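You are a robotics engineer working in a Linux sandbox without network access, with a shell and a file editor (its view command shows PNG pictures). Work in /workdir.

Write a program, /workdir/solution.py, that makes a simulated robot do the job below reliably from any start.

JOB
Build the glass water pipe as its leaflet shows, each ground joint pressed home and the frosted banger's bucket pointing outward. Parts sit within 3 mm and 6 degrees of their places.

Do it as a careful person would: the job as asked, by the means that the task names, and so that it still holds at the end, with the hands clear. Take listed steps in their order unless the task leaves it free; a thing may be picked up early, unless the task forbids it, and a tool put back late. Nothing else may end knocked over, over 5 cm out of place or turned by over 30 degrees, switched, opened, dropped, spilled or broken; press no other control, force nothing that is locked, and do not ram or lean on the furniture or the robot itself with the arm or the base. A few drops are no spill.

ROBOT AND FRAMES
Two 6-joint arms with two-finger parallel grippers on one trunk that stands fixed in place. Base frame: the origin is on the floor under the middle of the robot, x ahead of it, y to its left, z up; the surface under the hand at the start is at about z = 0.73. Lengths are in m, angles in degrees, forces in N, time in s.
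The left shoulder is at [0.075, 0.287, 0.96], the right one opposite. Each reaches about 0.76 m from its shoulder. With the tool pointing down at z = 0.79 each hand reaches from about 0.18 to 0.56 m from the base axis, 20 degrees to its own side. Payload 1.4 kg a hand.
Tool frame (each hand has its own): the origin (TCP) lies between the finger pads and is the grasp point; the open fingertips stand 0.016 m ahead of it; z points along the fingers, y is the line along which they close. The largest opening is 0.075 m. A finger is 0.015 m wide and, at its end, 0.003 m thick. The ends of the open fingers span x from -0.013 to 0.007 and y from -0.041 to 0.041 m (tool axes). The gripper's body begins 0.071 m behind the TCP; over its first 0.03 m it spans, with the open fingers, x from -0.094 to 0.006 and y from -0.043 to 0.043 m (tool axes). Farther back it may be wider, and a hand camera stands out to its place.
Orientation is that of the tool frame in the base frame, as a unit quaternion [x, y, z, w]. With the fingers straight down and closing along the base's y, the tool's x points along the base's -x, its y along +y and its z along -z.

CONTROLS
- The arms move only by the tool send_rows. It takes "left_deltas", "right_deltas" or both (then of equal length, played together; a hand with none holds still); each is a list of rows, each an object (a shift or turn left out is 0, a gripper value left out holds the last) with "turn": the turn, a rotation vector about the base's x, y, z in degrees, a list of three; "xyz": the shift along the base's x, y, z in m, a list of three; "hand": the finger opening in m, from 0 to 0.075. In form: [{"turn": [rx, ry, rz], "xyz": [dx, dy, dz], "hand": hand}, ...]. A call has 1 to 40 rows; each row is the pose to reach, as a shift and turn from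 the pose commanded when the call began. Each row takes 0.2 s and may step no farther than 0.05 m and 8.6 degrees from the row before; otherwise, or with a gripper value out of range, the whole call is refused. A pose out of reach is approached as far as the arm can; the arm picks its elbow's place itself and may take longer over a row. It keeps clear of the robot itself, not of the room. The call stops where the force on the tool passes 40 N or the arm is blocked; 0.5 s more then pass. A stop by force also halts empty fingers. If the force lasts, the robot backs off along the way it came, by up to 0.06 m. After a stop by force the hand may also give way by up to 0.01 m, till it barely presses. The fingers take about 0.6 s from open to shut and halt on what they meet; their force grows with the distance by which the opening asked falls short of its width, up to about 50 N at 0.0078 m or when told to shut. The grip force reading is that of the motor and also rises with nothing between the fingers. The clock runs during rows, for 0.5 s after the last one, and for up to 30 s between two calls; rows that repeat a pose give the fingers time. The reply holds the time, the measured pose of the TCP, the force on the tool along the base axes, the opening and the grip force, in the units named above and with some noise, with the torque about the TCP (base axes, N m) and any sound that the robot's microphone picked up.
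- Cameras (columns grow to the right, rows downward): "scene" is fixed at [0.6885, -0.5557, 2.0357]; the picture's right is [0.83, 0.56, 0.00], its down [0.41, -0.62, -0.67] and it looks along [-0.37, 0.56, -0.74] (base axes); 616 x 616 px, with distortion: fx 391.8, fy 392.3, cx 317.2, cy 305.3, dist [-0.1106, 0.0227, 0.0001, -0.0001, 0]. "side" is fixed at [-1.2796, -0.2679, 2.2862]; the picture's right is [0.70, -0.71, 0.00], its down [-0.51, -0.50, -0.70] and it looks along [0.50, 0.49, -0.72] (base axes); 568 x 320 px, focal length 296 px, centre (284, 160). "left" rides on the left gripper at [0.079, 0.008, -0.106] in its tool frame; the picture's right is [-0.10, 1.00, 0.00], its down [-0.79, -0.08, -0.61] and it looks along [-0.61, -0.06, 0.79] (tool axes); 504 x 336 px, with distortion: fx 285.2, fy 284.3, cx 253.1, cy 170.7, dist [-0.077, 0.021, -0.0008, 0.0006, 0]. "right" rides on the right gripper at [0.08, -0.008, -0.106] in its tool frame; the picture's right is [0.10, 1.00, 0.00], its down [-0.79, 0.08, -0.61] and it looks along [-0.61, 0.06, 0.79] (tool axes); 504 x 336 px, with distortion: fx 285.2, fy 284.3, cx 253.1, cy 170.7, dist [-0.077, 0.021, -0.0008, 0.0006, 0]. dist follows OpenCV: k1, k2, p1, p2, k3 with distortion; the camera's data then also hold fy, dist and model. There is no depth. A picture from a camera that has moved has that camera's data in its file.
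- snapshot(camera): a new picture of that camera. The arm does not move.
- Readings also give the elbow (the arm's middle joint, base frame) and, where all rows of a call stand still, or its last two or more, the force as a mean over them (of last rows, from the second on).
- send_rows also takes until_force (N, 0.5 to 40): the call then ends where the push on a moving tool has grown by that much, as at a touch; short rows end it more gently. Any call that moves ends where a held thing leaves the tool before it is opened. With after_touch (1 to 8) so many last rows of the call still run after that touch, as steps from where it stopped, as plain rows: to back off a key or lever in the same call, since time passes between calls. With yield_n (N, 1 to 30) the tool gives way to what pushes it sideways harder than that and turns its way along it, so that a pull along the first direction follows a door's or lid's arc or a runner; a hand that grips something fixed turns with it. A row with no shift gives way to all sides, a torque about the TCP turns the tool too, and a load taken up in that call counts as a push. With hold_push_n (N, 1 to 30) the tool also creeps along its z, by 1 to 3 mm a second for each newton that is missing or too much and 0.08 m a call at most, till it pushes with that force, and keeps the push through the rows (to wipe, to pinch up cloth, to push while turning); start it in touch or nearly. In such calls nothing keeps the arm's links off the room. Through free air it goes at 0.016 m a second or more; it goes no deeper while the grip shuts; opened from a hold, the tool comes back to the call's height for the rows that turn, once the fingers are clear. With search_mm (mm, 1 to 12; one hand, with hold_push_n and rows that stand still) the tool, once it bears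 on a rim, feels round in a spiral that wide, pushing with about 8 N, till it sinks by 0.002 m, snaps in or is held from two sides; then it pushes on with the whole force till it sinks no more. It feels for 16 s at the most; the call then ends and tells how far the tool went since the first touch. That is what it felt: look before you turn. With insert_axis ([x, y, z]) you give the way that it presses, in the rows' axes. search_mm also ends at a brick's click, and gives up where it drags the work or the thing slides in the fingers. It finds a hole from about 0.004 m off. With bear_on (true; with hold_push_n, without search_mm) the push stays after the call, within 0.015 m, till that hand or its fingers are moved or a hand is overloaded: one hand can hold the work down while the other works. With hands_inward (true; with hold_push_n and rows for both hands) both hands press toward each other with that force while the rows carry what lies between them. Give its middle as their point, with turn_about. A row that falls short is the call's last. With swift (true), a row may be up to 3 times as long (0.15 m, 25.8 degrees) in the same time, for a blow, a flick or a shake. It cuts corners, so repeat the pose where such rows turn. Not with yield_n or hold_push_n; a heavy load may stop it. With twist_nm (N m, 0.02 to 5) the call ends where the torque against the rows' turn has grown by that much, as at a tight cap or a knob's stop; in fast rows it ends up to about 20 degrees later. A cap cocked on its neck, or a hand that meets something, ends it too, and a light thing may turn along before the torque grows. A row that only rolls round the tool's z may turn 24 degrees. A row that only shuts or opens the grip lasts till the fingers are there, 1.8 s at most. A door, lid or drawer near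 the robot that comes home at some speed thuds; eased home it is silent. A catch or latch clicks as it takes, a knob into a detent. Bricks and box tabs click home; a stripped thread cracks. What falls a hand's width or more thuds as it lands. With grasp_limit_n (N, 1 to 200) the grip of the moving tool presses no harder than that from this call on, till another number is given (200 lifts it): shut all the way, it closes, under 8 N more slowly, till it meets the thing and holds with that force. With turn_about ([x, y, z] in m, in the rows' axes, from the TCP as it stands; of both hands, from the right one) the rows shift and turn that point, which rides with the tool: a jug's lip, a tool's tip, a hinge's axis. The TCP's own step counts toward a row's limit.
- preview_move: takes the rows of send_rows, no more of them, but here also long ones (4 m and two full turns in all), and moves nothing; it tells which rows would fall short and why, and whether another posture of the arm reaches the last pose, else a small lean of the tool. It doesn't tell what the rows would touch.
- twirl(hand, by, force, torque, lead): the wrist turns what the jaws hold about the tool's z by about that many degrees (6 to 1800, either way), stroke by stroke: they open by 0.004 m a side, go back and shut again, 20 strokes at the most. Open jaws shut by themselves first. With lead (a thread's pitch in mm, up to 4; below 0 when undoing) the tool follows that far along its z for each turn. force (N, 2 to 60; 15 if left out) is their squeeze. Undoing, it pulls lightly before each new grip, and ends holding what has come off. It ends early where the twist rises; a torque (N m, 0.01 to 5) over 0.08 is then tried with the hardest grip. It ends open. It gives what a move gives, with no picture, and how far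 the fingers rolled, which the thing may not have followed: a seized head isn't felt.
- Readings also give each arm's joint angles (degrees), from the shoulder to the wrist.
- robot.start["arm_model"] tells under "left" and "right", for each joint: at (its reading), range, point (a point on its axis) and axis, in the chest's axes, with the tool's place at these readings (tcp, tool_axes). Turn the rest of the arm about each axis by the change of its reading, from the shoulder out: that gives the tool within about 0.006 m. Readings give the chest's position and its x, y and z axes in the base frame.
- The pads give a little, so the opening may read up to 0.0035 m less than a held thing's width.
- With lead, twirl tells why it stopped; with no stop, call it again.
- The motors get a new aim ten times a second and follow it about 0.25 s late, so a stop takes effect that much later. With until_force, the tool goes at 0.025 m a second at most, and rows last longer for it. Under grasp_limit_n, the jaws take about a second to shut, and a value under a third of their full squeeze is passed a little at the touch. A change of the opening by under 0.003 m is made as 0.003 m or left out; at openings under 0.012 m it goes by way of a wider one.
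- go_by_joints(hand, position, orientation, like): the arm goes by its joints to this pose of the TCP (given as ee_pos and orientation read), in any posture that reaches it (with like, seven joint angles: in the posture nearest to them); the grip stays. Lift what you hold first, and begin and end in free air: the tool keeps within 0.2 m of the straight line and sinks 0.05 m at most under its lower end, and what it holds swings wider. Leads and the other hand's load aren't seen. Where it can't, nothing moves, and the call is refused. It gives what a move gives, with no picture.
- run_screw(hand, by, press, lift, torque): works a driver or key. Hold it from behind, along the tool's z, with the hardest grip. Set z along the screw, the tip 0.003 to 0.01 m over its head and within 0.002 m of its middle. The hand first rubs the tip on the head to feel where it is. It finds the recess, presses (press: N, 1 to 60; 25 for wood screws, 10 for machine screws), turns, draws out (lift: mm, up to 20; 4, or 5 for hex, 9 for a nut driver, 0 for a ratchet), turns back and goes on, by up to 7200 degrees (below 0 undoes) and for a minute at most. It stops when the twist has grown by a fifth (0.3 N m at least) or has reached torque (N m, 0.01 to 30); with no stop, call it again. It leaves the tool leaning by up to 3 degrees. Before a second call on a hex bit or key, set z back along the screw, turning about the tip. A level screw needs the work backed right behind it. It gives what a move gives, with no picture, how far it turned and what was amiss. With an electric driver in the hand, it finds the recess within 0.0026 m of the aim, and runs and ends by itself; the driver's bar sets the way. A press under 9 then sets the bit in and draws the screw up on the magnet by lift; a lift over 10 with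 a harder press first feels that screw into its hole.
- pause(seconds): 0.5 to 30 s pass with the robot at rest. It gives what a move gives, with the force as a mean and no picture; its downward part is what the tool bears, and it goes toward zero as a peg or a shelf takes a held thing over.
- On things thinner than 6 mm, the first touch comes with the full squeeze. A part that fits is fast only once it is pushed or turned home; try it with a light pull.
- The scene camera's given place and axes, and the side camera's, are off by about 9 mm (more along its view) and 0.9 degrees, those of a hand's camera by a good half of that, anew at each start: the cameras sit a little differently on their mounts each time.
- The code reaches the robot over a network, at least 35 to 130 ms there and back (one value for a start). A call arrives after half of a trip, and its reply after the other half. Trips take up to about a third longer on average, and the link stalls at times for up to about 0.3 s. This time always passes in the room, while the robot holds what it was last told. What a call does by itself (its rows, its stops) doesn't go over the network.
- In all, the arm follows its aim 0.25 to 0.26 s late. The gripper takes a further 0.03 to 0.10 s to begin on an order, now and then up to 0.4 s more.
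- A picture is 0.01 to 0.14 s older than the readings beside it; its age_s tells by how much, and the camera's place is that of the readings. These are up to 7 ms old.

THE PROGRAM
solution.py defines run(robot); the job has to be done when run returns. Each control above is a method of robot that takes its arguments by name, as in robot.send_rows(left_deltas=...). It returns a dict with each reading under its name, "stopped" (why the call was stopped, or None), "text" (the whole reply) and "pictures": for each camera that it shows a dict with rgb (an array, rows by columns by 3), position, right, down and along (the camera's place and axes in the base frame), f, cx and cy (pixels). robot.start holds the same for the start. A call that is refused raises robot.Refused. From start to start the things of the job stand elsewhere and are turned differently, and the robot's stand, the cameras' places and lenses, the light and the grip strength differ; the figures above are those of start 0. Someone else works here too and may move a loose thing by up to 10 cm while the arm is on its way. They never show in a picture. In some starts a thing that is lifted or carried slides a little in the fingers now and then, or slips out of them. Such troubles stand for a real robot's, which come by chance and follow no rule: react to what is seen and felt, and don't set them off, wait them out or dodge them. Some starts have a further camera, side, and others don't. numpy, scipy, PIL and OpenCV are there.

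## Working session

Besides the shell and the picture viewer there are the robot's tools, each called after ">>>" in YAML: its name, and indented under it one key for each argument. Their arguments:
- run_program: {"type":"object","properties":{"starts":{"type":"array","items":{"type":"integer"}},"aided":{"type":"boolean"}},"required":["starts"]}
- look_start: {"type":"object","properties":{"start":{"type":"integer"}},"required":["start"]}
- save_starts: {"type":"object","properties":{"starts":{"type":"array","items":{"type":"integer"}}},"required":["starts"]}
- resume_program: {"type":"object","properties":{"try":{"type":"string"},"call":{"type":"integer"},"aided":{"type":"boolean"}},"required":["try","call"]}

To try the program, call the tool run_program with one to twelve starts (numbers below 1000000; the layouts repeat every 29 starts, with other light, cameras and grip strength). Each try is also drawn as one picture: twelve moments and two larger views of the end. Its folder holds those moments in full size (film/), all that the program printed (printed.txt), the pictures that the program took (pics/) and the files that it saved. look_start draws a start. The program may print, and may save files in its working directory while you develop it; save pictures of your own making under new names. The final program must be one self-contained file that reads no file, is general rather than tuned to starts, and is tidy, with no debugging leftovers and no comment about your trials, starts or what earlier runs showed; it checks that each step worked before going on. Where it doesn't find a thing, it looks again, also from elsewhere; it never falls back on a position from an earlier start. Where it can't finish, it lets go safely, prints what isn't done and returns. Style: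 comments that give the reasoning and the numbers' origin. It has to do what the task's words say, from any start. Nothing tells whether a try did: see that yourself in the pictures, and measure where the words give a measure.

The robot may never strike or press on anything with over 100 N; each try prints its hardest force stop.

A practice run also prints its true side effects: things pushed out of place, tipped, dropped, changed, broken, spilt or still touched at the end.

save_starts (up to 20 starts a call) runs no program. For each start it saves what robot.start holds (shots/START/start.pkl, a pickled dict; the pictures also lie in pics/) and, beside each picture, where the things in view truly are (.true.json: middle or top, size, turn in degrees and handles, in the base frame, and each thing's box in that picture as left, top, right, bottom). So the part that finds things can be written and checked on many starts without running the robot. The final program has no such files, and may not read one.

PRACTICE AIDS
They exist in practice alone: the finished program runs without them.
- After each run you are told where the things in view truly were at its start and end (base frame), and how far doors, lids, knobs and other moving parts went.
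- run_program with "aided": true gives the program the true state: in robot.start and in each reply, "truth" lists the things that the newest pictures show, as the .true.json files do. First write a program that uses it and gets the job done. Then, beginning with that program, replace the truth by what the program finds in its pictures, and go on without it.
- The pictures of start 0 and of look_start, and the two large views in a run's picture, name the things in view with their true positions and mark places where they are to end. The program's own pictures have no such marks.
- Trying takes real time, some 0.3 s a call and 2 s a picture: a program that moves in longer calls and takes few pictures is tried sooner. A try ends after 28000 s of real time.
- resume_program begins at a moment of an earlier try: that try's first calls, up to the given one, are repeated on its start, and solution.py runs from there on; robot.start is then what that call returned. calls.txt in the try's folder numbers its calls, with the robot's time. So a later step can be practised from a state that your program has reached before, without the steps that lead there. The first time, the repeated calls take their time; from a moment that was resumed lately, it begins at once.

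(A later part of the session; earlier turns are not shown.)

```bash
cd /workdir; cat src/70_task.py
```

```text
# ----------------------------------------------------------------------------- the job

# Tool place (of the left hand), heading and pitch, from which the cameras together see the bench twice over.
SURVEY = [((0.27, 0.18, 1.05), 0, 15), ((0.26, 0.42, 1.03), 0, 12), ((0.35, 0.42, 0.96), -45, 5)]
# Spots on the left half of the bench for a closer search from the side, which also sees behind things.
SEARCH = [(0.33, 0.16), (0.57, 0.16), (0.55, 0.42), (0.31, 0.42), (0.44, 0.27), (0.66, 0.30), (0.44, 0.03), (0.44, 0.55)]
GRIP_FORCE = 45  # N; holds against the 25 N that the tightest joint may need


class Setback(Exception):
    """A step did not come off. The part is then taken up anew from what the cameras show."""


class Builder:
    def __init__(self, robot):
        self.world = World()
        self.hands = Hands(robot, self.world)
        self.eyes = Eyes(self.world, self.hands)
        self.planner = Planner(self.world)
        self.arms = list(self.world.arms.values())
        self.parts = [self.world.bodies[name] for name in SEATS]
        self.home = set()

    # ---- getting about

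    def other(self, arm):
        return self.world.arms[-arm.side]

    def load(self, arm):
        return next((part for part in self.parts if part.parent is arm), None)

    def go(self, arm, pose, opening=None):
        """Take the tool to a pose by a clear way, with the other arm parked if it is in that way."""
        widest, other = max(arm.opening, opening or 0), self.other(arm)
        legs = self.planner.route(arm, pose, widest, -2 * MM)
        if (legs is None or min(room.min() for _, room in legs) < 0.02) and not self.load(other) and self.park(other):
            legs = self.planner.route(arm, pose, widest, -2 * MM)
        if legs is None:
            raise Setback("there is no clear way")
        if not self.hands.follow(arm, legs, opening):
            raise Setback("the arm was stopped on its way")

    def try_going(self, arm, pose, opening=None):
        """Like go, for poses in the open that can be done without. Tells whether the arm got there."""
        legs = None if pose is None else self.planner.route(arm, pose, opening or arm.opening, 0.015)
        return legs is not None and self.hands.follow(arm, legs, opening)

    def park(self, arm):
        """Tells whether the arm had to move for it."""
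        return length((arm.pose - PARK[arm.side])[:3, 3]) > 0.03 and self.try_going(arm, PARK[arm.side])

    def aim_at(self, arm, target, distance, **options):
        """Bring a free hand's camera to bear on the target. Tells whether there was a way to."""
        return self.try_going(arm, self.planner.viewpoint(arm, target, distance, **options), 0.075)

    def glide(self, arm, pose, **options):
        if not self.hands.glide(arm, pose, **options):
            raise Setback("the arm was stopped")

    def settle(self, arm, pose, within):
        if not self.hands.settle(arm, pose, within):
            raise Setback("something is in the hand's way")

    # ---- finding the parts

    def survey(self, wanted):
        """Look over the bench from one place after another until all that is wanted has been found."""
        eyes, older, free = self.eyes, [], [arm for arm in self.arms if not self.load(arm)]
        for count, stop in enumerate(SURVEY + SEARCH):
            for arm in free:
                mirror = np.array([1, arm.side, 1])
                if stop in SURVEY:
                    place, yaw, pitch = stop
                    self.try_going(arm, frame(place * mirror, tool_axes(yaw * arm.side * DEG, pitch * DEG)), 0.075)
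                else:
                    self.aim_at(arm, np.r_[stop, TABLE_Z + 0.02] * mirror, 0.27, unlike=[np.array([1.0, 0, -1])])
            views = eyes.look(*free)
            eyes.revise(older)
            eyes.find_fixtures(views, older)
            if count >= 2:
                eyes.fill_racks([part for part in self.parts if part.lost and part not in self.home], views + older)
                for body in [body for body in wanted if body.lost and body not in self.home]:
                    eyes.find(body, views + older, least=0.66 - 0.02 * count)
            older += frozen(views)
            if not any(body.lost for body in wanted):
                return True
        return False

    def examine(self, body):
        """Look at a body closely from two sides. Tells whether it is there, or was found nearby."""
        older, sights, there = [], [], False
        for _ in range(2):
            spot = body.centre
            for arm in sorted(self.arms, key=lambda arm: length(spot - SHOULDER[arm.side])):
                if not self.load(arm) and self.aim_at(arm, spot, 0.12 + 1.4 * body.radius, unlike=sights, ignore=[body]):
                    views = self.eyes.look(arm)
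                    there = not body.lost and self.eyes.confirm(body, views)
                    if body.parent is None and body not in self.home and (not there or body.name in SEATS):
                        there = self.eyes.find(body, views + older) or there
                    sights.append(spot - arm.camera[:3, 3])
                    older += frozen(views)
                    break
        return there

    def locate(self, body):
        """Make sure of where a body is that stands free, or that was not at its place."""
        for _ in range(2):
            if not body.lost and body.parent is not None:
                return
            if body.known:
                self.world.put(body, None, body.pose, 0 * LYING)
                self.eyes.doubt(body, 2)
                if self.examine(body):
                    return
            body.missed = True
            if not self.survey([body]):
                break
        raise Setback("%s not found" % body.name)

    def expect(self, part, views):
        """Check that the views show the part, which may have moved a little with its rack or by itself."""
        support = part if part.parent is None else self.world.base if self.world.in_socket(part) else part.parent
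        if self.world.agreement(views, part) < 0.7 and not self.eyes.confirm(support, views):
            support.missed = True
        elif not self.eyes.confirm(part, views):
            part.missed = True
        if part.lost:
            raise Setback("it is not where it was")

    # ---- handling

    def take(self, part, move):
        """Close the fingers on the part, correcting the aim by the hand's own camera as it comes nearer."""
        arm, world, planned = move.arm, self.world, part.centre
        self.go(arm, backed_off(part.pose @ move.grip), move.width + SPARE)
        self.expect(part, self.eyes.look(arm))
        if length(part.centre - planned) > 0.015:
            raise Setback("it is not where the grip was planned for")
        self.settle(arm, backed_off(part.pose @ move.grip, BACK_OFF - 0.01), 2 * MM)
        self.glide(arm, part.pose @ move.grip, stride=0.01)
        for _ in range(2):
            self.eyes.look(arm)
            off = length(between(arm.pose, part.pose @ move.grip)[0])
            self.settle(arm, part.pose @ move.grip, 1 * MM)
            if off < 5 * MM:
                break
        self.hands.fingers(arm, 0, grasp_limit_n=GRIP_FORCE)
        # The pads give by up to 3.5 mm, and the glass is not quite the round shape that it is taken for.
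        if not -6 * MM < arm.opening - move.width < 2.5 * MM:
            self.let_go(arm, max(arm.opening, move.width))
            part.missed = not world.in_socket(part)
            raise Setback("the fingers did not close on it as planned")
        # The pads centre the part and square it to them; only its place and tilt along them remain as seen.
        shift, rotvec = between(frame(), inverse(arm.pose) @ part.pose @ move.grip)
        held = arm.pose @ frame(shift * (1, 0, 1), turn(rotvec * (0, 1, 0))) @ inverse(move.grip)
        world.put(part, arm, held, (1.5, 0.5, 1.5, 1.5, 2.5, 1.5), arm.pose)

    def let_go(self, arm, width):
        self.hands.fingers(arm, width + SPARE)
        self.hands.glide(arm, backed_off(arm.pose))

    def holds(self, part):
        """The thinnest stretch of any part is 8 mm across."""
        return isinstance(part.parent, Arm) and part.parent.opening > 5 * MM

    def watch(self, part, arms):
        """Look at the part in the hand, which may have slid between the fingers or out of them."""
        if not self.holds(part):
            raise Setback("it slipped out of the fingers")
        views = self.eyes.look(*arms)
        self.eyes.confirm(part, views)
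        return views

    def lower(self, part, goal, height):
        """Lower the part until it is this high over its goal, or meets something."""
        arm = part.parent
        for _ in range(4):
            left = (part.pose - goal)[2, 3] - height
            if left < 2 * MM:
                break
            self.glide(arm, shifted(arm.pose, -left * UP), stride=0.005, still=3)
            if self.hands.force(arm)[2] > 3.5:
                break

    def set_down(self, part, goal):
        arm = part.parent
        self.go(arm, shifted(goal, 0.03 * UP) @ inverse(part.local))
        for height in (0.015, 0.006):
            self.watch(part, [arm])
            self.hands.settle(arm, shifted(goal, height * UP) @ inverse(part.local), 2 * MM)
        self.lower(part, goal, -2 * MM)
        self.world.put(part, None, shifted(part.pose, (goal - part.pose)[2, 3] * UP), 2 * LYING)
        self.let_go(arm, arm.opening)

    # ---- making a joint

    def over_seat(self, part, goal, shift):
        """The tool's pose that holds the part shifted from its seat as now known; a round part keeps the spin of goal."""
        seat = self.world.seat(part)
        return frame(seat[:3, 3] + shift, (goal if part.round else seat)[:3, :3]) @ inverse(part.local)

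    def miss(self, part):
        return (part.pose - self.world.seat(part))[:3, 3]

    def present(self, part, goal):
        """Hold the part 22 mm clear over its socket and bring the other hand's camera to watch from the side.
        Gives the arms whose cameras see the joint."""
        arm, world = part.parent, self.world
        parent, _, depth = SEATS[part.name]
        height = (CLEAR_HEIGHTS[part.name] + 0.022) * UP
        for _ in range(3):
            self.go(arm, self.over_seat(part, goal, height))
            if self.eyes.confirm(world.base, self.watch(part, [arm])):
                mouth = carry(world.seat(part), (depth + 5) * MM * UP)
                watching = self.aim_at(self.other(arm), mouth, 0.19, unlike=[mouth - arm.camera[:3, 3], UP],
                                       ignore=[part, world.bodies[parent]],
                                       sweep=(0, -height, -height - BACK_OFF * arm.pose[:3, 2]))
                return self.arms if watching else [arm]
            self.park(arm)
            self.locate(world.base)
        raise Setback("the base is not where it was")

    def line_up(self, part, goal, cameras, offset):
        """Bring the part's foot to 4 mm over the socket's mouth, down a funnel that narrows as the aim improves."""
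        depth = SEATS[part.name][2] * MM
        for _ in range(4):
            self.eyes.confirm(self.world.base, self.watch(part, cameras))
            miss = self.miss(part) - offset
            aside = length(miss[:2])
            height = (CLEAR_HEIGHTS[part.name] if aside > 2.5 * MM and miss[2] > CLEAR_HEIGHTS[part.name] else depth) + 4 * MM
            near = miss[2] < depth + 12 * MM and aside < 2.5 * MM
            target = self.over_seat(part, goal, offset + (height + (0 if near else 4 * MM)) * UP)
            if not self.hands.settle(part.parent, target, 0.6 * MM) or near:
                break

    def enter(self, part, goal, cameras):
        """Lower the part's foot into the socket. A foot that lands on the rim is lifted and tried
        again, offset by the miss that the cameras show, or else to each side in turn."""
        arm, depth, offset = part.parent, SEATS[part.name][2] * MM, np.zeros(3)
        for attempt in range(7):
            self.line_up(part, goal, cameras, offset)
            hovering = self.hands.aim[arm]
            self.lower(part, self.world.seat(part), max(depth - 0.01, 0))
            self.watch(part, cameras)
            miss = self.miss(part)
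            if miss[2] < depth - 4 * MM and length(miss[:2]) < 6 * MM:
                return
            self.eyes.doubt(self.world.base, 0.5)
            self.hands.aim_for(arm, hovering)
            self.glide(arm, shifted(arm.pose, 6 * MM * UP))
            side = 1.5 * MM * np.array([np.cos(attempt * 2.4), np.sin(attempt * 2.4), 0])
            offset = offset - 0.7 * miss * (1, 1, 0) if 1.2 * MM < length(miss[:2]) < 4 * MM and attempt % 2 == 0 else side
        raise Setback("its foot did not find the socket")

    def press_home(self, part, goal, push):
        """Lower the part to its seat and press with growing force until the joint snaps home."""
        arm, hands, snaps = part.parent, self.hands, self.hands.snaps
        if self.miss(part)[2] > 8 * MM:
            self.glide(arm, self.over_seat(part, goal, 5 * MM * UP), stride=0.005, still=3)
        if hands.force(arm)[2] < 3.5:
            self.lower(part, self.world.seat(part), -4 * MM)
        rest, resting, give = hands.aim[arm], hands.force(arm)[2], hands.give(arm, part.pose[:3, 3])
        # A wrist that has to be aimed far past its place twists the part rather than pressing it.
        most, force = min(6 if part.name in DROP_IN else 26, push, 15 * DEG / abs(give).max()), resting
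        while hands.snaps == snaps and force < most - 1:
            force = min(force + 4, most)
            if not hands.aim_for(arm, rest + (force - resting) * give, stride=0.003, still=3):
                raise Setback("the push was stopped")
        hands.aim_for(arm, rest + (1 - resting) * give, stride=0.008)

    def join(self, part, move, in_socket):
        arm, world, snaps, cameras = move.arm, self.world, self.hands.snaps, [move.arm]
        if not in_socket:
            cameras = self.present(part, move.goal)
            self.enter(part, move.goal, cameras)
        self.press_home(part, move.goal, move.push)
        snapped = self.hands.snaps > snaps
        self.eyes.doubt(world.base, 0.7)
        if not snapped:
            self.watch(part, cameras)
            if not self.at_seat(part):
                raise Setback("it does not go down into its socket")
        self.put_in_socket(part)
        self.let_go(arm, move.width)
        self.eyes.doubt(world.base, 0.3)
        there = self.eyes.confirm(part, self.eyes.look(*cameras))
        if snapped:
            self.home.add(part)
        else:
            part.missed = not there

    def at_seat(self, part):
        """Whether the part is deep enough in its socket to stay there."""
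        miss = self.miss(part)
        return length(miss[:2]) < 6 * MM and abs(miss[2]) < max(4 * MM, 0.4 * SEATS[part.name][2] * MM)

    def put_in_socket(self, part):
        pose, seat = part.pose, self.world.seat(part)
        pose = frame(seat[:3, 3], swing(pose[:3, 2], seat[:3, 2]) @ pose[:3, :3])
        self.world.put(part, self.world.bodies[SEATS[part.name][0]], pose, 1.5 * IN_SOCKET, seat)

    def sits_right(self, part):
        return length(self.miss(part)) < 3 * MM and angle_between(part.pose[:3, 2], UP) < 5 * DEG

    # ---- the leaflet's steps

    def recover(self, part):
        """Leave nothing in the hands and both arms parked."""
        arm = part.parent
        for _ in range(3):
            if self.holds(part):
                try:
                    self.hands.glide(arm, shifted(arm.pose, 0.03 * UP))
                    self.park(self.other(arm))
                    self.set_down(part, self.planner.put_down(part))
                except Setback:
                    pass
        if isinstance(part.parent, Arm):
            self.hands.fingers(arm, 0.075)
            part.parent = part.local = None
        for arm in self.arms:
            self.park(arm)

    def install(self, part):
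        """One try at a part: by way of stopovers on the table if need be, and with a new grip for the push."""
        world = self.world
        for _ in range(5):
            for body in (world.base, world.racks[SLOTS[part.name][0]]):
                if body.lost:
                    self.locate(body)
            self.locate(part)
            if part.parent is None and self.at_seat(part):
                self.put_in_socket(part)
            in_socket = world.in_socket(part)
            if in_socket and part.name in DROP_IN and self.sits_right(part):
                self.home.add(part)
                return
            move = self.planner.next_move(part, 25 * (in_socket and part.name not in DROP_IN))
            if move is None:
                raise Setback("no grip on it is within reach")
            self.take(part, move)
            if not in_socket:
                self.glide(move.arm, shifted(move.arm.pose, LIFT * UP), stride=0.01)
            if move.to_seat:
                self.join(part, move, in_socket)
                self.park(self.other(move.arm))
            else:
                self.watch(part, [move.arm])
                self.set_down(part, move.goal)
            if part in self.home:
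                return
        raise Setback("it has not gone home")

    def build(self):
        self.survey(list(self.world.bodies.values()))
        for step in STEPS:
            parts = [self.world.bodies[name] for name in step]
            for _ in range(5):
                for part in [part for part in parts if part not in self.home]:
                    try:
                        self.install(part)
                    except Setback as setback:
                        print("%s: %s" % (part.name, setback))
                        self.recover(part)
            if not self.home.issuperset(parts):
                break
        for arm in self.arms:
            self.park(arm)


def run(robot):
    builder = Builder(robot)
    builder.build()
    left = [part.name for part in builder.parts if part not in builder.home]
    print("Not done: " + ", ".join(left) if left else "The pipe is built.")
```

```bash
cd /workdir; cat src/00_head.py src/10_math.py src/30_solids.py src/40_kit.py
```

```text
"""Builds the stacking glass water pipe."""
import base64
import copy
import functools
import lzma

import cv2
import numpy as np
from numpy.lib.stride_tricks import sliding_window_view
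from scipy.sparse.csgraph import dijkstra
from scipy.spatial import ConvexHull
from scipy.spatial.transform import Rotation

# ----------------------------------------------------------------------------- rigid motions
# A pose is a 4 x 4 matrix. Most helpers also take stacks of them, for the planner's sake.

UP = np.array([0.0, 0.0, 1.0])
MM = 1e-3
DEG = np.pi / 180


def length(v):
    return np.linalg.norm(v, axis=-1)


def unit(v):
    return v / (length(v)[..., None] + 1e-12)


def skew(v):
    return np.array([[0, -v[2], v[1]], [v[2], 0, -v[0]], [-v[1], v[0], 0]])


def turn(rotvec):
    """Rotation matrix of a rotation vector in radians."""
    rotvec = np.array(rotvec, float)
    return Rotation.from_rotvec(rotvec.reshape(-1, 3)).as_matrix().reshape(rotvec.shape + (3,))


def rotvec_of(matrix):
    return Rotation.from_matrix(matrix).as_rotvec()


def frame(place=(0, 0, 0), axes=np.eye(3)):
    pose = np.zeros(np.broadcast_shapes(np.shape(place)[:-1], np.shape(axes)[:-2]) + (4, 4))
    pose[..., :3, :3], pose[..., :3, 3], pose[..., 3, 3] = axes, place, 1
    return pose


def upright(place, yaw=0.0):
    return frame(place, turn(np.multiply.outer(yaw, UP)))


def shifted(pose, by):
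    return frame(pose[..., :3, 3] + by, pose[..., :3, :3])


def inverse(pose):
    back = pose[..., :3, :3].swapaxes(-1, -2)
    return frame(-(back @ pose[..., :3, 3:])[..., 0], back)


def carry(pose, points):
    """Points given in a pose's frame, seen from outside it."""
    moved = np.asarray(points) @ pose[..., :3, :3].swapaxes(-1, -2)
    return moved + (pose[:, None, :3, 3] if pose.ndim == moved.ndim == 3 else pose[..., :3, 3])


def nudge(step):
    """The small motion with this shift and rotation vector."""
    return frame(step[:3], turn(step[3:]))


def adjoint(pose):
    """Maps a small motion in a frame's own axes to the same motion about the world's origin."""
    out = np.zeros((6, 6))
    out[:3, :3] = out[3:, 3:] = pose[:3, :3]
    out[:3, 3:] = skew(pose[:3, 3]) @ pose[:3, :3]
    return out


def between(a, b):
    """Shift and rotation vector, in the world's axes, that lead from pose a to pose b."""
    return (b - a)[:3, 3], rotvec_of(b[:3, :3] @ a[:3, :3].T)


def moved_by(pose, shift, rotvec):
    return frame(pose[:3, 3] + shift, turn(rotvec) @ pose[:3, :3])


def angle_between(a, b):
    return np.arccos(np.clip((unit(a) * unit(b)).sum(-1), -1, 1))


def swing(a, b):
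    """The shortest rotation that takes direction a to direction b."""
    axis = np.cross(a, b)
    if length(axis) < 1e-9:
        axis = np.cross(a, [0.36, 0.48, 0.8]) * 1e-9
    return turn(unit(axis * 1e6) * np.arctan2(length(axis), a @ b))


def heading(v):
    return np.arctan2(v[..., 1], v[..., 0])


def wrapped(angle):
    return (angle + np.pi) % (2 * np.pi) - np.pi


def tool_axes(yaw, pitch):
    """Fingers closing level, pointing along this heading, pitched this far forward of straight down."""
    return turn(np.multiply.outer(yaw, UP)) @ turn(np.multiply.outer(np.pi - pitch, (0, 1, 0)))


def combinations(*choices):
    """Every combination of these values, one flat array for each."""
    return [values.ravel() for values in np.meshgrid(*choices, indexing="ij")]


# ----------------------------------------------------------------------------- solids
# Each solid can give its outline as seen from a place, the distance along rays to it and the
# clearance of points from it. All three work in the solid's own frame.

class Lathe:
    """Solid of revolution about z, from (height, radius) pairs in mm."""

    def __init__(self, look, profile, pose=None):
        self.look, self.pose = look, frame() if pose is None else pose
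        self.z, self.r = (np.array(profile, float) * MM).T
        sloped = np.flatnonzero(np.diff(self.z) > 1e-6)
        self.z0, self.z1, self.r0 = self.z[sloped], self.z[sloped + 1], self.r[sloped]
        self.slope = (self.r[sloped + 1] - self.r0) / (self.z1 - self.z0)
        self.middle = UP * (self.z[0] + self.z[-1]) / 2
        self.radius = np.hypot(self.z - self.middle[2], self.r).max()

    def skin(self):
        """Rings of points over the surface, some 10 mm apart, one of each ring on the x axis."""
        way = np.r_[0, np.cumsum(np.hypot(np.diff(self.z), np.diff(self.r)))]
        stops = np.unique(np.concatenate([np.linspace(a, b, 2 + int((b - a) / 0.012)) for a, b in zip(way, way[1:])]))
        stops, angles = combinations(stops, np.arange(8) * np.pi / 4)
        r = np.interp(stops, way, self.r)
        return np.c_[r * np.cos(angles), r * np.sin(angles), np.interp(stops, way, self.z)]

    def outline(self, eye, spacing):
        """Points that may lie on the outline, with the outline's direction and an outward direction."""
        cosine = (self.r0 + self.slope * (eye[2] - self.z0)) / max(np.hypot(*eye[:2]), 1e-9)
        rows = []
        for z0, z1, r0, slope, c in zip(self.z0, self.z1, self.r0, self.slope, cosine):
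            count = int(round(np.hypot(1, slope) * (z1 - z0) / spacing))
            for sign in (-1, 1) if abs(c) < 1 and count else ():
                dz = (np.arange(count) + 0.5) / count * (z1 - z0)
                rows.append(np.broadcast_arrays(z0 + dz, r0 + slope * dz, heading(eye) + sign * np.arccos(c), slope, 0))
        for z, r in zip(self.z, self.r):
            count = max(int(2 * np.pi * r / spacing), 6)
            rows.append(np.broadcast_arrays(z, r, (np.arange(count) + 0.5) * 2 * np.pi / count, 0, 1))
        z, r, angle, slope, is_rim = np.concatenate(rows, 1)
        c, s = np.cos(angle), np.sin(angle)
        along = np.where(is_rim[:, None] > 0, np.c_[-s, c, 0 * c], np.c_[slope * c, slope * s, 1 + 0 * c])
        points = np.c_[r * c, r * s, z]
        # A rim seen edge on has no outside of its own, so outward also means away from the middle.
        return points, along, np.c_[c, s, is_rim * np.sign(z - self.middle[2]) * 0.02]

    def hit(self, eye, rays):
        dz = np.where(abs(rays[:, 2:]) < 1e-9, 1e-9, rays[:, 2:])
        ta, tb = (self.z0 - eye[2]) / dz, (self.z1 - eye[2]) / dz
        enter, leave = np.minimum(ta, tb), np.maximum(ta, tb)
        r_eye, r_rate = self.r0 + self.slope * (eye[2] - self.z0), self.slope * dz
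        a = (rays[:, :2] ** 2).sum(1)[:, None] - r_rate ** 2
        b = (rays[:, :2] @ eye[:2])[:, None] - r_eye * r_rate
        c = eye[:2] @ eye[:2] - r_eye ** 2
        square = b * b - a * c
        wall = (-b - np.sqrt(np.maximum(square, 0))) / np.where(abs(a) < 1e-12, 1e-12, a)
        t = np.where((a * enter + 2 * b) * enter + c < 0, enter,
                     np.where((square > 0) & (wall > enter) & (wall < leave), wall, np.inf))
        return np.where(t > 0, t, np.inf).min(1)

    def clearance(self, points):
        z = points[:, 2:]
        nearest = np.clip(z, self.z0, self.z1)
        beside = np.hypot(points[:, :1], points[:, 1:2]) - self.r0 - self.slope * (nearest - self.z0)
        return np.where(z == nearest, beside, np.hypot(np.maximum(beside, 0), z - nearest)).min(1)


class Block:
    """Convex hull of corner points in mm."""

    def __init__(self, look, corners, pose=None):
        self.look, self.pose = look, frame() if pose is None else pose
        self.corners = np.array(corners, float) * MM
        hull = ConvexHull(self.corners)
        self.planes = np.unique(hull.equations.round(7), axis=0)
        self.middle = (self.corners.min(0) + self.corners.max(0)) / 2
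        self.radius = length(self.corners - self.middle).max()
        edges = [(np.delete(hull.simplices[f], k), hull.equations[[f, g]]) for f in range(hull.nsimplex)
                 for k, g in enumerate(hull.neighbors[f]) if f < g]
        self.ends = self.corners[np.array([edge[0] for edge in edges])]
        self.faces = np.array([edge[1] for edge in edges])

    def skin(self):
        return self.corners

    def outline(self, eye, spacing):
        facing = self.faces @ np.append(eye, 1) > 0
        edges = np.flatnonzero(facing[:, 0] != facing[:, 1])
        along = self.ends[edges, 1] - self.ends[edges, 0]
        counts = np.ceil(length(along) / spacing).astype(int)
        which = np.repeat(np.arange(len(edges)), counts)
        share = (np.arange(len(which)) - (np.cumsum(counts) - counts)[which] + 0.5) / counts[which]
        points = self.ends[edges[which], 0] + share[:, None] * along[which]
        return points, unit(along[which]), self.faces[edges[which], :, :3].sum(1)

    def hit(self, eye, rays):
        rate = rays @ self.planes[:, :3].T
        t = -(self.planes @ np.append(eye, 1)) / np.where(abs(rate) < 1e-12, 1e-12, rate)
        enter, leave = np.where(rate < 0, t, -np.inf).max(1), np.where(rate >= 0, t, np.inf).min(1)
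        return np.where((enter < leave) & (enter > 0), enter, np.inf)

    def clearance(self, points):
        return (points @ self.planes[:, :3].T + self.planes[:, 3]).max(1)


def box(look, xs, ys, zs):
    return Block(look, [(x, y, z) for x in xs for y in ys for z in zs])


def rod(look, start, end, radius):
    start, end = np.array(start, float), np.array(end, float)
    return Lathe(look, [(0, radius), (length(end - start), radius)], frame(start * MM, swing(UP, unit(end - start))))


def first_hit(solids, pose, eye, rays):
    """Distance along each unit ray from eye to these solids, which stand at pose."""
    nearest = np.full(len(rays), np.inf)
    for solid in solids:
        back = inverse(pose @ solid.pose)
        origin, local = carry(back, eye), rays @ back[:3, :3].T
        toward = solid.middle - origin
        near = np.flatnonzero(toward @ toward - np.maximum(local @ toward, 0) ** 2 < solid.radius ** 2)
        if len(near):
            nearest[near] = np.minimum(nearest[near], solid.hit(origin, local[near]))
    return nearest


def clearance_from(solids, pose, points, enough=0.08):
    """Distance of each point from these solids, which stand at pose, not counted beyond enough."""
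    nearest, squares = np.full(len(points), enough), np.einsum("ij,ij->i", points, points)
    for solid in solids:
        place = pose @ solid.pose
        middle = carry(place, solid.middle)
        near = np.flatnonzero(squares - points @ (2 * middle) < (solid.radius + enough) ** 2 - middle @ middle)
        if len(near):
            nearest[near] = np.minimum(nearest[near], solid.clearance(carry(inverse(place), points[near])))
    return nearest


# ----------------------------------------------------------------------------- the kit

TABLE_Z = 0.73
BENCH_HALF_WIDTH = 0.66
(OTHER, PAPER, BAMBOO, PLATE, CLEAR, RED, BLUE, GREEN, TEAL, PURPLE, AMBER, YELLOW, PINK, BLACK, IVORY) = range(15)
RACK_TOP = 29 * MM
RACK = [box(BAMBOO, (-90, 90), (-100, 100), (4, 29))]
LEAFLET = [Block(PAPER, [(x, side * y, z) for x, y, z in ((-96, 210, 0), (38, 210, 265), (96, 150, 0)) for side in (-1, 1)])]
BASE = [Block(PLATE, [(sx * (23 + 25 * np.cos(a)), sy * (85 + 25 * np.sin(a)), z) for sx in (-1, 1) for sy in (-1, 1)
                      for a in np.linspace(0, np.pi / 2, 7) for z in (0, 10.7)]),
        Lathe(CLEAR, [(11, 34), (44, 34), (54, 26), (58, 18.5), (85, 18.5)]),
        Lathe(CLEAR, [(11, 13.3), (78, 13.3)], frame((0, 0.08, 0))),
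        Lathe(CLEAR, [(11, 13.3), (78, 13.3)], frame((0, -0.08, 0))),
        rod(CLEAR, (0, 33, 26), (0, 67, 26), 6), rod(CLEAR, (0, -33, 26), (0, -67, 26), 6)]
CHAMBER = [(0, 13.1), (21, 14.1), (21, 19.5), (29, 24), (52, 24), (55, 18.5), (81, 18.5)]
DIFFUSER = [(0, 12.8), (3.5, 12.8), (3.5, 4), (30, 4), (30, 6), (47, 6)]
SHAPES = {
    "long downstem": [Lathe(RED, [(0, 6.1), (35, 6.1), (35, 8.1), (56, 9.1), (56, 11.7), (81, 11.7)])],
    "small ash catcher": [Lathe(CLEAR, [(0, 6.2), (21, 7.1), (21, 19), (55, 19), (55, 12.5), (79, 12.5)])],
    "short downstem": [Lathe(BLUE, [(0, 6.1), (19, 6.1), (19, 8.1), (40, 9.1), (40, 11.7), (65, 11.7)])],
    "round bowl": [Lathe(YELLOW, [(0, 6.2), (21, 7.1), (21, 11.3), (31, 16), (49, 16)])],
    "bowl lid": [Lathe(BLACK, [(0, 10), (8, 10), (8, 16), (12, 16), (12, 6.7), (27, 6.7)])],
    "first diffuser": [Lathe(AMBER, DIFFUSER)],
    "second diffuser": [Lathe(AMBER, DIFFUSER)],
    "blue chamber": [Lathe(BLUE, CHAMBER)],
    "green chamber": [Lathe(GREEN, CHAMBER)],
    "straight mouthpiece": [Lathe(TEAL, [(0, 13.1), (21, 14.1), (21, 18.8), (42, 15.8), (84, 15), (93, 20), (99, 20)])],
    "reclaim catcher": [Lathe(PURPLE, [(0, 8.1), (21, 9.1), (21, 15), (43, 15), (43, 11), (67, 11)])],
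    "frosted banger": [Lathe(CLEAR, [(0, 6.2), (21, 7.1), (21, 9.8), (24, 9.8), (24, 5), (34, 5)]),
                       rod(CLEAR, (0, 0, 34), (0, -3, 41), 5), rod(CLEAR, (0, -3, 41), (0, -10, 44), 5),
                       rod(CLEAR, (0, -10, 44), (0, -30, 44), 5),
                       Lathe(CLEAR, [(22, 15), (55, 15)], frame((0, -0.044, 0)))],
    "banger liner": [Lathe(IVORY, [(0, 10.8), (25, 10.8), (25, 15), (37, 15)])],
    "bubble cap": [Lathe(PINK, [(0, 7), (8, 7), (8, 13.5), (17, 13.5), (22, 10.5), (26, 6), (40, 6)])],
}
# rack (1 left, -1 right), row, column, height of the foot
SLOTS = {"long downstem": (1, 1, -1, 4), "small ash catcher": (1, 1, 0, 8), "green chamber": (1, 1, 1, 8),
         "short downstem": (1, 0, -1, 4), "round bowl": (1, 0, 0, 8), "first diffuser": (1, -1, -1, 4),
         "bowl lid": (1, -1, 0, 21), "reclaim catcher": (-1, 1, 1, 8), "straight mouthpiece": (-1, 1, 0, 8),
         "blue chamber": (-1, 1, -1, 8), "frosted banger": (-1, 0, 1, 8), "banger liner": (-1, -1, 1, 4),
         "bubble cap": (-1, -1, 0, 21), "second diffuser": (-1, -1, -1, 4)}
# the part that takes it, where its foot then is in that part's frame, how deep it is in the socket
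SEATS = {"first diffuser": ("base", (0, 0, 57), 28), "reclaim catcher": ("base", (0, -80, 57), 21),
         "long downstem": ("base", (0, 80, 22.5), 56), "blue chamber": ("base", (0, 0, 64), 21),
         "frosted banger": ("reclaim catcher", (0, 0, 46), 21), "small ash catcher": ("long downstem", (0, 0, 60), 21),
         "second diffuser": ("blue chamber", (0, 0, 53), 28), "banger liner": ("frosted banger", (0, -44, 29), 25),
         "short downstem": ("small ash catcher", (0, 0, 40), 40), "green chamber": ("blue chamber", (0, 0, 60), 21),
         "bubble cap": ("banger liner", (0, 0, 29), 8), "round bowl": ("short downstem", (0, 0, 44), 21),
         "bowl lid": ("round bowl", (0, 0, 41), 8), "straight mouthpiece": ("green chamber", (0, 0, 60.5), 21)}
# How high over its seat each part's foot is clear of everything; a diffuser's stem stands 19 mm out of its socket.
CLEAR_HEIGHTS = {name: (depth + 19 * name.endswith("chamber")) * MM for name, (_, _, depth) in SEATS.items()}
# The leaflet's steps 2 to 6. Within a step the order is free; this one leaves the hand most room.
STEPS = [list(SEATS)[first:first + 3] for first in range(0, len(SEATS), 3)]
# These lie loose in their sockets; all other joints are ground cones that snap home.
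DROP_IN = {"first diffuser", "second diffuser", "banger liner", "bubble cap", "bowl lid"}


def slot_pose(name):
    _, row, column, foot = SLOTS[name]
    return frame((0.062 * row, 0.068 * column, foot * MM))
```

```bash
cd /workdir; cat src/50_world.py src/52_view.py
```

```text
# ----------------------------------------------------------------------------- the gripper

# Camera in the tool's frame as the robot reports it: shift and rotation vector.
MOUNT = {1: (0.0794, 0.0077, -0.107, -0.4967, -0.5474, 1.6014), -1: (0.0797, -0.0077, -0.106, -0.5333, -0.484, 1.4153)}
# Edges of the left gripper's fingers that its camera sees against the background, triangulated
# from pictures at several openings: finger (sign of y), outward direction, corners in mm with y
# counted from that finger's face. The right gripper is the mirror image.
FINGER_EDGES = [
    (-1, (0, -1, 0), [(8.2, -1.7, 9.7), (8.2, -5.2, -10.5), (8.3, -6.1, -15.9), (8.5, -17.2, -42.9),
                      (8.4, -23.1, -56.4), (8.2, -23.2, -63.2)]),
    (1, (0, 1, 0), [(8.0, 2.2, 9.9), (8.1, 5.2, -7.8), (7.7, 6.8, -14.8), (6.6, 22.0, -48.5), (6.6, 23.0, -53.1),
                    (6.2, 23.4, -66.1)]),
    (-1, (0, 1, 0), [(5.5, -0.3, 14.9), (-6.4, -0.1, 13.9)]),
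    (1, (0, -1, 0), [(6.7, 0.1, 14.1), (-6.1, 0.2, 15.2)]),
    (-1, (0, 1, 0), [(-8.9, -0.1, 9.8), (-17.4, -0.1, 0.2), (-30.1, -0.9, -13.9), (-46.8, -2.0, -32.3),
                     (-53.2, -2.4, -39.9)]),
    (1, (0, -1, 0), [(-9.4, 0.1, 9.9), (-17.4, 0.0, 0.1), (-29.5, 0.8, -13.3), (-43.3, 1.8, -28.3)]),
    (1, (0, 0, 1), [(8.3, -29.4, -65.9), (8.2, -13.3, -65.8)])]
# Cross-sections of a finger in mm: place along z, x of its far edge, thickness.
FINGER_SECTIONS = [(14.5, -6.5, 1.4), (-14, -30, 6), (-52, -63, 22.5), (-71, -90, 23.3)]
FINGER = [[(x, y, z) for z, far, thick in pair for x, y in ((8, 0), (8, thick), (far, 0), (far, thick * 0.8))]
          for pair in zip(FINGER_SECTIONS, FINGER_SECTIONS[1:])]
FINGERS = {sign: [Block(OTHER, np.array(piece) * (1, sign, 1)) for piece in FINGER] for sign in (-1, 1)}
HAND_BODY = [box(OTHER, (-94, 8), (-43, 43), (-92, -65)), rod(OTHER, (-44, 0, -92), (-44, 0, -200), 33)]
HAND_CAMERA = [box(OTHER, (0, 70), (-8, 8), (-130, -115)), box(OTHER, (65, 105), (-26, 26), (-135, -100))]
LINKS = [[rod(OTHER, (0, 0, -25), (0, 0, reach / MM + 25), 38)] for reach in (UPPER_ARM, FOREARM, WRIST_LINK)]
PLATFORM = [box(OTHER, (-80, 160), (-410, 410), (820, 910))]


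def hand_spheres():
    """The gripper as spheres in the tool's frame: middles when shut, radii, and the way (along y) that each opens."""
    z, far, thick = np.array(FINGER_SECTIONS[::-1]).T
    spheres = []
    for at in np.r_[15.5, 11, 5, -2, -9, -17, -27, -38, -50, -62]:
        edge, wall = np.interp(at, z, far) - 1, np.interp(at, z, thick) + 0.5
        spheres += [(x, sign * y, at, 0, sign) for x in np.linspace(8, edge, 2 + int((8 - edge) / 13))
                    for y in (0, wall) for sign in (-1, 1)]
    spheres += [(x, y, -82, 14, 0) for x in np.linspace(-84, -3, 5) for y in np.linspace(-36, 36, 4)]
    spheres += [(-44, 0, at, 40, 0) for at in (-115, -140, -166)]
    spheres += [(x, 0, -122, 10, 0) for x in (10, 35, 60)] + [(85, y, -114, 21, 0) for y in (-8, 8)]
    spheres = np.array(spheres)
    return spheres[:, :3] * MM, spheres[:, 3] * MM, spheres[:, 4]


HAND_POINTS, HAND_RADII, HAND_OPENS = hand_spheres()


def hand_points(poses, opening):
    """The spheres' middles for a stack of tool poses, with one opening or one for each."""
    spread = np.multiply.outer(opening / 2, HAND_OPENS)[..., None] * poses[:, None, :3, 1]
    return carry(poses, HAND_POINTS) + spread


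# ----------------------------------------------------------------------------- what is where

class Body:
    """A rigid thing. Its pose is kept relative to what bears it: a rack, the part below or a hand."""

    def __init__(self, name, solids, first):
        self.name, self.solids, self.states = name, solids, slice(first, first + 6)
        self.parent, self.local, self.missed = None, None, False
        self.round = len(solids) == 1 and isinstance(solids[0], Lathe)
        self.looks = sorted({solid.look for solid in solids})
        self.skin = np.concatenate([carry(solid.pose, solid.skin()) for solid in solids])
        self.middle = (self.skin.min(0) + self.skin.max(0)) / 2
        self.radius = length(self.skin - self.middle).max()

    @property
    def known(self):
        return self.local is not None and (self.parent is None or self.parent.known)

    @property
    def lost(self):
        """A thing that was missed at its place stays an obstacle there until it is found again."""
        return self.local is None or self.missed or self.parent is not None and self.parent.lost

    @property
    def pose(self):
        return self.local if self.parent is None else self.parent.pose @ self.local

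    @property
    def centre(self):
        return carry(self.pose, self.middle)

    def rides_on(self, body):
        return self is body or isinstance(self.parent, Body) and self.parent.rides_on(body)

    def sensitivity(self, size):
        """How the body moves in the world with each of the estimated states."""
        out = np.zeros((6, size)) if self.parent is None else self.parent.sensitivity(size)
        out[:, self.states] = adjoint(self.pose)
        return out

    def save(self):
        return self.local

    def restore(self, saved, step):
        self.local = None if saved is None else saved @ nudge(step)


class Arm:
    """An arm's readings and the errors in them: the camera's seat (6), then per joint a zero
    error (6), the give under the arm's weight (6) and the play that it happens to sit in (6)."""
    known, lost = True, False
    PLAY = np.array([0.2, 0.08, 0.08, 0.15, 0.25, 0.25]) * DEG
    GIVE = np.array([0, 0.05, 0.0, 0.7, 0.7, 0]) * DEG
    SPREAD = np.r_[[5 * MM] * 3, [0.45 * DEG] * 3, [1.3 * DEG] * 6, np.array([0, 0.05, 0.08, 0.5, 0.5, 0]) * DEG, PLAY]

    def __init__(self, name, side, first):
        self.name, self.side, self.states = name, side, slice(first, first + 24)
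        self.errors = np.r_[np.zeros(12), self.GIVE, np.zeros(6)]
        self.q = self.q_seen = self.read = self.reported_mount = self.opening = None

    def set_read(self, pose):
        self.read, self.q = pose, joints_for(self.side, pose)
        self.torques = gravity_torques(*forward(self.side, self.q))
        self.restore(self.errors, 0)

    def save(self):
        return self.errors

    def restore(self, saved, step):
        self.errors = saved + step
        self.mount = nudge(np.array(MOUNT[self.side])) @ nudge(self.errors[:6])
        self.pose, self.points, self.axes = forward(self.side, self.q + self.slack(self.torques))

    def slack(self, torques):
        return self.errors[6:12] + self.errors[12:18] * torques + self.errors[18:]

    def reading_at(self, pose):
        """The joint angles that the arm reads when its tool truly is at pose."""
        q = joints_for(self.side, pose)
        return q - self.slack(gravity_torques(*forward(self.side, q)))

    def margin(self, q):
        """The joints' stops go by their readings, not by their true angles q."""
        return joint_margin(q - self.slack(self.torques))

    def hand(self):
        """The gripper as groups of solids with their poses."""
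        fingers = [(FINGERS[sign], self.pose @ frame((0, sign * self.opening / 2, 0))) for sign in (-1, 1)]
        return fingers + [(HAND_BODY, self.pose)]

    def whole(self):
        links = [(solids, frame(a, swing(UP, unit(b - a)))) for solids, a, b in zip(LINKS, self.points[1:], self.points[2:])]
        return self.hand() + [(HAND_CAMERA, self.pose)] + links

    def sensitivity(self, size):
        out = np.zeros((6, size))
        joints = np.c_[np.cross(self.points, self.axes), self.axes].T
        out[:, self.states][:, 6:] = np.c_[joints, joints * self.torques, joints]
        return out

    @property
    def camera(self):
        return self.pose @ self.mount

    def camera_sensitivity(self, size):
        out = self.sensitivity(size)
        out[:, self.states][:, :6] = adjoint(self.camera)
        return out

    def finger_outline(self):
        rows = []
        for sign, outward, corners in FINGER_EDGES:
            corners = np.array(corners) * MM + (0, sign * self.opening / 2, 0)
            for a, b in zip(corners, corners[1:]):
                count = int(np.clip(length(b - a) / (2.5 * MM), 2, 8))
                rows += [np.r_[a + (k + 0.5) / count * (b - a), unit(b - a), outward] for k in range(count)]
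        rows = np.array(rows) * np.tile((1, self.side, 1), 3)
        return rows[:, :3], rows[:, 3:6], rows[:, 6:]


class World:
    """All poses and the arms' errors in one Kalman filter that is fed with outlines in pictures."""

    def __init__(self):
        self.arms = {1: Arm("left", 1, 0), -1: Arm("right", -1, 24)}
        shapes = dict(SHAPES, **{"base": BASE, "left rack": RACK, "right rack": RACK, "leaflet": LEAFLET})
        self.bodies = {name: Body(name, solids, 48 + 6 * k) for k, (name, solids) in enumerate(shapes.items())}
        self.base, self.racks = self.bodies["base"], {1: self.bodies["left rack"], -1: self.bodies["right rack"]}
        self.size = 48 + 6 * len(self.bodies)
        self.covariance = np.diag(np.r_[Arm.SPREAD, Arm.SPREAD, np.zeros(self.size - 48)] ** 2)
        self.nodes = list(self.arms.values()) + list(self.bodies.values())

    def known_bodies(self):
        return [body for body in self.bodies.values() if body.known]

    def seat(self, part):
        """Where the part belongs, turned like the base: that points the banger's bucket outward."""
        parent, foot, _ = SEATS[part.name]
        return frame(carry(self.bodies[parent].pose, np.array(foot) * MM), self.base.pose[:3, :3])

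    def in_socket(self, part):
        return part.parent is self.bodies[SEATS[part.name][0]]

    def put(self, body, parent, pose, spread, about=None):
        """Start afresh with this body at pose."""
        body.parent, body.missed = parent, False
        body.local = pose if parent is None else inverse(parent.pose) @ pose
        self.covariance[body.states] = 0
        self.covariance[:, body.states] = 0
        self.loosen(body, spread, about)

    def loosen(self, body, spread, about=None):
        """Allow for a shift (mm) and a turn (degrees) in the frame about, or else upright about its middle."""
        about = frame(body.centre) if about is None else about
        root = adjoint(inverse(body.pose) @ about) * spread * np.repeat([MM, DEG], 3)
        root[5] *= not body.round
        self.covariance[body.states, body.states] += root @ root.T

    def save(self):
        return self.covariance.copy(), [(node, vars(node).copy()) for node in self.nodes]

    def restore(self, saved):
        self.covariance = saved[0].copy()
        for node, state in saved[1]:
            vars(node).update(state)

    def age(self, arm):
        """A joint that has moved by a degree or so has forgotten where in its play it sat."""
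        moved = np.inf if arm.q_seen is None else abs(arm.q - arm.q_seen)
        keep, arm.q_seen = 0.97 * np.exp(-moved / (1.5 * DEG)) * np.ones(6), arm.q
        play = np.arange(arm.states.stop - 6, arm.states.stop)
        self.covariance[play] *= keep[:, None]
        self.covariance[:, play] *= keep
        self.covariance[play, play] += (1 - keep ** 2) * Arm.PLAY ** 2
        arm.restore(arm.errors * np.r_[np.ones(18), keep], 0)

    def screens(self, arm):
        """Every solid that can hide a thing from this arm's camera, as (owner, solid, pose)."""
        other = self.arms[-arm.side]
        groups = ([(body, body.solids, body.pose) for body in self.bodies.values() if not body.lost]
                  + [(arm, *group) for group in arm.hand()] + [(other, *group) for group in other.whole()])
        return [(owner, solid, pose) for owner, solids, pose in groups for solid in solids]

    def outlines(self, view, bodies, spacing=4):
        """Where the bodies show against another look, a point each spacing pixels:
        world points, pixels, outward normals, looks and the index of the body."""
        camera = view.arm.camera
        eye, found = camera[:3, 3], [np.zeros((0, 11))]
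        for index, body in enumerate(bodies):
            for solid in body.solids:
                place = body.pose @ solid.pose
                ahead = carry(inverse(camera) @ place, solid.middle)
                if ahead[2] + solid.radius < 0.02 or np.hypot(*ahead[:2]) - 1.6 * solid.radius > 1.2 * ahead[2]:
                    continue
                step = spacing * max(length(ahead), 0.08) / view.focal * (1.5 if isinstance(solid, Block) else 1)
                points, along, outward = solid.outline(carry(inverse(place), eye), step)
                found.append(np.c_[carry(place, points), along @ place[:3, :3].T, outward @ place[:3, :3].T,
                                   np.tile((solid.look, index), (len(points), 1))])
        found = np.concatenate(found)
        pixels, normals, keep = view.normals(camera, found[:, :3], found[:, 3:6], found[:, 6:9])
        points, pixels, normals, (looks, owners) = found[keep, :3], pixels[keep], normals[keep], found[keep, 9:].T.astype(int)
        rays = view.rays(camera, np.concatenate([pixels + by * normals for by in (0.4, 2.5, -1.5)]))
        keep, distance = np.ones(len(points), bool), length(points - eye) - 0.7 * MM
        for owner, solid, pose in self.screens(view.arm):
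            beside, outside, inside = first_hit([solid], pose, eye, rays).reshape(3, -1)
            alike, own = looks == solid.look, owners == (bodies.index(owner) if owner in bodies else -1)
            keep &= np.where(alike & own, np.isinf(beside),
                             (np.minimum(outside, inside) > distance) & (np.isinf(outside) | ~alike))
        return points[keep], pixels[keep], normals[keep], looks[keep], owners[keep]

    def measure(self, view, bodies):
        """For each body in view and for the camera's own fingers: the outline (pixels, normals, looks), how
        a motion of the body against the camera shifts it, and how the states make that motion."""
        arm, terms = view.arm, {}
        points, pixels, normals, looks, owners = self.outlines(view, bodies)
        pieces = [(body, *(each[owners == k] for each in (points, pixels, normals, looks))) for k, body in enumerate(bodies)]
        live = arm is self.arms[arm.side]
        if live:
            points, along, outward = arm.finger_outline()
            pixels, normals, keep = view.normals(arm.mount, points, along, outward)
            pieces.append((arm, carry(arm.pose, points[keep]), pixels[keep], normals[keep], np.full(keep.sum(), OTHER)))
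        for body, points, *outline in pieces:
            if len(points) > 3:
                pull = view.gradients(arm.camera, points, outline[1])
                chain = body.sensitivity(self.size) - live * arm.camera_sensitivity(self.size)
                terms[view, body] = outline, np.c_[pull, np.cross(points, pull)], chain
        return terms

    def agreement(self, views, body):
        """The share of the outline of the body, and of all that it bears, which the views show within 2 pixels.
        It is low, too, where little of that is in view."""
        shown, family = [np.zeros(5, bool)], [each for each in self.bodies.values() if not each.lost and each.rides_on(body)]
        for view in views:
            _, pixels, normals, looks, _ = self.outlines(view, family)
            if len(pixels):
                shown.append(view.edges(pixels, normals, looks, 2)[1] > 0)
        return np.concatenate(shown).mean()

    def fit(self, views, bodies):
        """Update from these views, seeking each outline within ever fewer pixels. An outline
        that still disagrees in the end belongs to something that has moved, and is left out."""
        saved = [node.save() for node in self.nodes]
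        values, vectors = np.linalg.eigh(self.covariance)
        root = (vectors * np.sqrt(np.maximum(values, 0)))[:, values > 1e-14]
        step, information, widest = np.zeros(root.shape[1]), np.eye(root.shape[1]), np.inf
        for most in (45, 30, 18, 10, 5, 3):
            if most > 1.5 * widest:
                continue
            terms, widest = [], 0
            for view in views:
                for outline, slopes, chain in self.measure(view, bodies).values():
                    chain = chain @ root
                    reach = min(most, 8 + 4 * np.sqrt((slopes @ (chain @ chain.T) * slopes).sum(1).mean()))
                    misfit, trust = view.edges(*outline, int(reach))
                    widest = max(widest, reach)
                    if most > 5 or ((abs(misfit) < most / 2) & (trust > 0)).mean() > 0.3:
                        terms.append((misfit, trust, slopes, chain, max(0.6, reach / 5)))
            start = step
            for _ in range(4):
                information, pull = np.eye(len(step)), -step
                for misfit, trust, slopes, chain, scale in terms:
                    left = misfit - slopes @ (chain @ (step - start))
                    # Neighbouring points share their errors: an outline counts as some 25 points at most.
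                    weight = trust / (1 + (left / scale) ** 2) ** 1.5 / (scale ** 2 * (1 + len(left) / 25))
                    information = information + chain.T @ (slopes.T @ (weight[:, None] * slopes)) @ chain
                    pull = pull + chain.T @ (slopes.T @ (weight * left))
                step = step + np.linalg.solve(information, pull)
            change = root @ step
            for node, before in zip(self.nodes, saved):
                node.restore(before, change[node.states])
        self.covariance = root @ np.linalg.solve(information, root.T)
        return step @ step


# ----------------------------------------------------------------------------- seeing

def segment(rgb):
    """The chance of each look, for blocks of 2 x 2 pixels, by the small U-Net at the end of this file.
    Glass has no colour or edge of its own to go by, so it has to be told from its surroundings."""
    layers = iter(network())

    def layer(x):
        kernel, bias = next(layers)
        rim = len(kernel) // 2
        windows = sliding_window_view(np.pad(x, ((rim, rim), (rim, rim), (0, 0))), kernel.shape[:2], (0, 1))
        return np.tensordot(windows, kernel, ((3, 4, 2), (0, 1, 2))) + bias

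    def block(x):
        x = np.maximum(x, 0)
        return np.maximum(x + layer(x), 0)

    def fold(x):
        return x.reshape(len(x) // 2, 2, x.shape[1] // 2, -1).swapaxes(1, 2).reshape(len(x) // 2, x.shape[1] // 2, -1)

    def unfold(x):
        return x.reshape(*x.shape[:2], 2, -1).swapaxes(1, 2).reshape(2 * len(x), 2 * x.shape[1], -1)

    rows, columns = rgb.shape[:2]
    x = (np.sqrt(rgb / white_of(rgb) + 0.02) - 0.7) @ np.array([[1, 1, 1], [4, 0, -4], [-3, 6, -3]]).T
    levels = [np.pad(x.astype(np.float32), ((0, -rows % 16), (0, -columns % 16), (0, 0)))]
    for _ in range(4):
        levels.append(block(layer(fold(levels[-1]))))
    x = block(levels.pop())
    for finer in levels[:0:-1]:
        x = block(unfold(layer(x)) + finer)
    x = layer(np.maximum(layer(x), 0))[:rows // 2, :columns // 2]
    x = np.exp(x - x.max(2, keepdims=True))
    return np.moveaxis(x / x.sum(2, keepdims=True), 2, 0).copy()


def white_of(rgb):
    """The brightness of the table and the wall, which fill most of any picture."""
    return max(np.percentile(rgb[::4, ::4].mean(2), 85), 1)


def sample(image, pixels):
    pixels = np.asarray(pixels, np.float32)
    return cv2.remap(image, pixels[..., 0], pixels[..., 1], cv2.INTER_LINEAR, borderMode=cv2.BORDER_REPLICATE)


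class View:
    """One picture of a hand's camera, with what it shows and the way between points and pixels."""

    def __init__(self, arm, picture):
        self.arm, self.rgb = arm, picture["rgb"]
        self.focal, self.centre = picture["f"], np.array([picture["cx"], picture["cy"]])
        self.scale = np.array([picture["f"], picture.get("fy", picture["f"])])
        self.dist = np.array(picture.get("dist", np.zeros(5)), float)
        self.extent = np.array(self.rgb.shape[1::-1])
        self.chances = segment(self.rgb)
        self.clutter = self.chances[CLEAR:].sum(0)  # any of the parts
        # The fingers are dark; their edge lies half way between the darkest and the brightest nearby.
        shade = cv2.GaussianBlur((self.rgb.mean(2) / white_of(self.rgb)).astype(np.float32), (0, 0), 0.7)
        low, high = cv2.erode(shade, np.ones((7, 7))), cv2.dilate(shade, np.ones((7, 7)))
        self.darkness = 0.5 + 2 * (np.where((low < 0.45) & (high - low > 0.2), (low + high) / 2, 0.45) - shade)

    def chance(self, look, pixels):
        return sample(self.darkness, pixels) if look == OTHER else sample(self.chances[look], (pixels - 0.5) / 2)

    def edges(self, pixels, normals, looks, reach):
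        """How far out along each normal its look ends, the nearest end within reach, and how sharply (0: not at all)."""
        steps = np.arange(-reach, reach + 1)
        spots = pixels[:, None] + normals[:, None] * steps[:, None]
        profiles = np.zeros(spots.shape[:2])
        for look in set(looks):
            profiles[looks == look] = self.chance(look, spots[looks == look])
        inner, outer = profiles[:, :-1] - 0.5, 0.5 - profiles[:, 1:]
        ends = (inner >= 0) & (outer > 0) & self.inside(spots[:, 1:], 1)
        # Where a rack or the plate gives way to a part, it is only hidden and does not end.
        ends &= ~np.isin(looks, (BAMBOO, PLATE))[:, None] | (sample(self.clutter, (spots[:, 1:] - 0.5) / 2) < 0.25)
        places = steps[:-1] + inner / np.maximum(inner + outer, 1e-9) * ends
        nearest = np.arange(len(pixels)), np.where(ends, abs(places), np.inf).argmin(1)
        return places[nearest], ends[nearest] * np.clip((inner + outer)[nearest] / 0.25, 0, 1)

    def distort(self, flat):
        k1, k2, p1, p2, k3 = self.dist
        x, y = flat[..., 0], flat[..., 1]
        rr = np.minimum(x * x + y * y, 2.5)
        grow = 1 + rr * (k1 + rr * (k2 + rr * k3))
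        return np.stack([x * grow + 2 * p1 * x * y + p2 * (rr + 2 * x * x),
                         y * grow + p1 * (rr + 2 * y * y) + 2 * p2 * x * y], -1)

    def project(self, camera, points):
        local = carry(inverse(camera), points)
        return self.distort(local[..., :2] / np.maximum(local[..., 2:], 1e-3)) * self.scale + self.centre

    def rays(self, camera, pixels):
        flat = bent = (pixels - self.centre) / self.scale
        for _ in range(4):
            flat = flat + bent - self.distort(flat)
        return unit(np.c_[flat, np.ones(len(flat))] @ camera[:3, :3].T)

    def inside(self, pixels, border=3):
        return ((pixels > border) & (pixels < self.extent - 1 - border)).all(-1)

    def normals(self, camera, points, along, outward):
        """Pixels of outline points, their outward normals in the picture, and which are in view."""
        pixels = self.project(camera, points)
        normals = unit((self.project(camera, points + 1e-4 * along) - pixels)[:, ::-1] * (1e3, -1e3))
        normals *= np.where(((self.project(camera, points + 1e-4 * outward) - pixels) * normals).sum(1) < 0, -1, 1)[:, None]
        return pixels, normals, self.inside(pixels) & ((points - camera[:3, 3]) @ camera[:3, 2] > 0.02)

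    def gradients(self, camera, points, normals):
        """Pixels that each point's picture moves along its normal for each metre that it moves."""
        moved = self.project(camera, points[:, None] + 1e-5 * np.eye(3)) - self.project(camera, points)[:, None]
        return (moved * normals[:, None]).sum(2) / 1e-5
```

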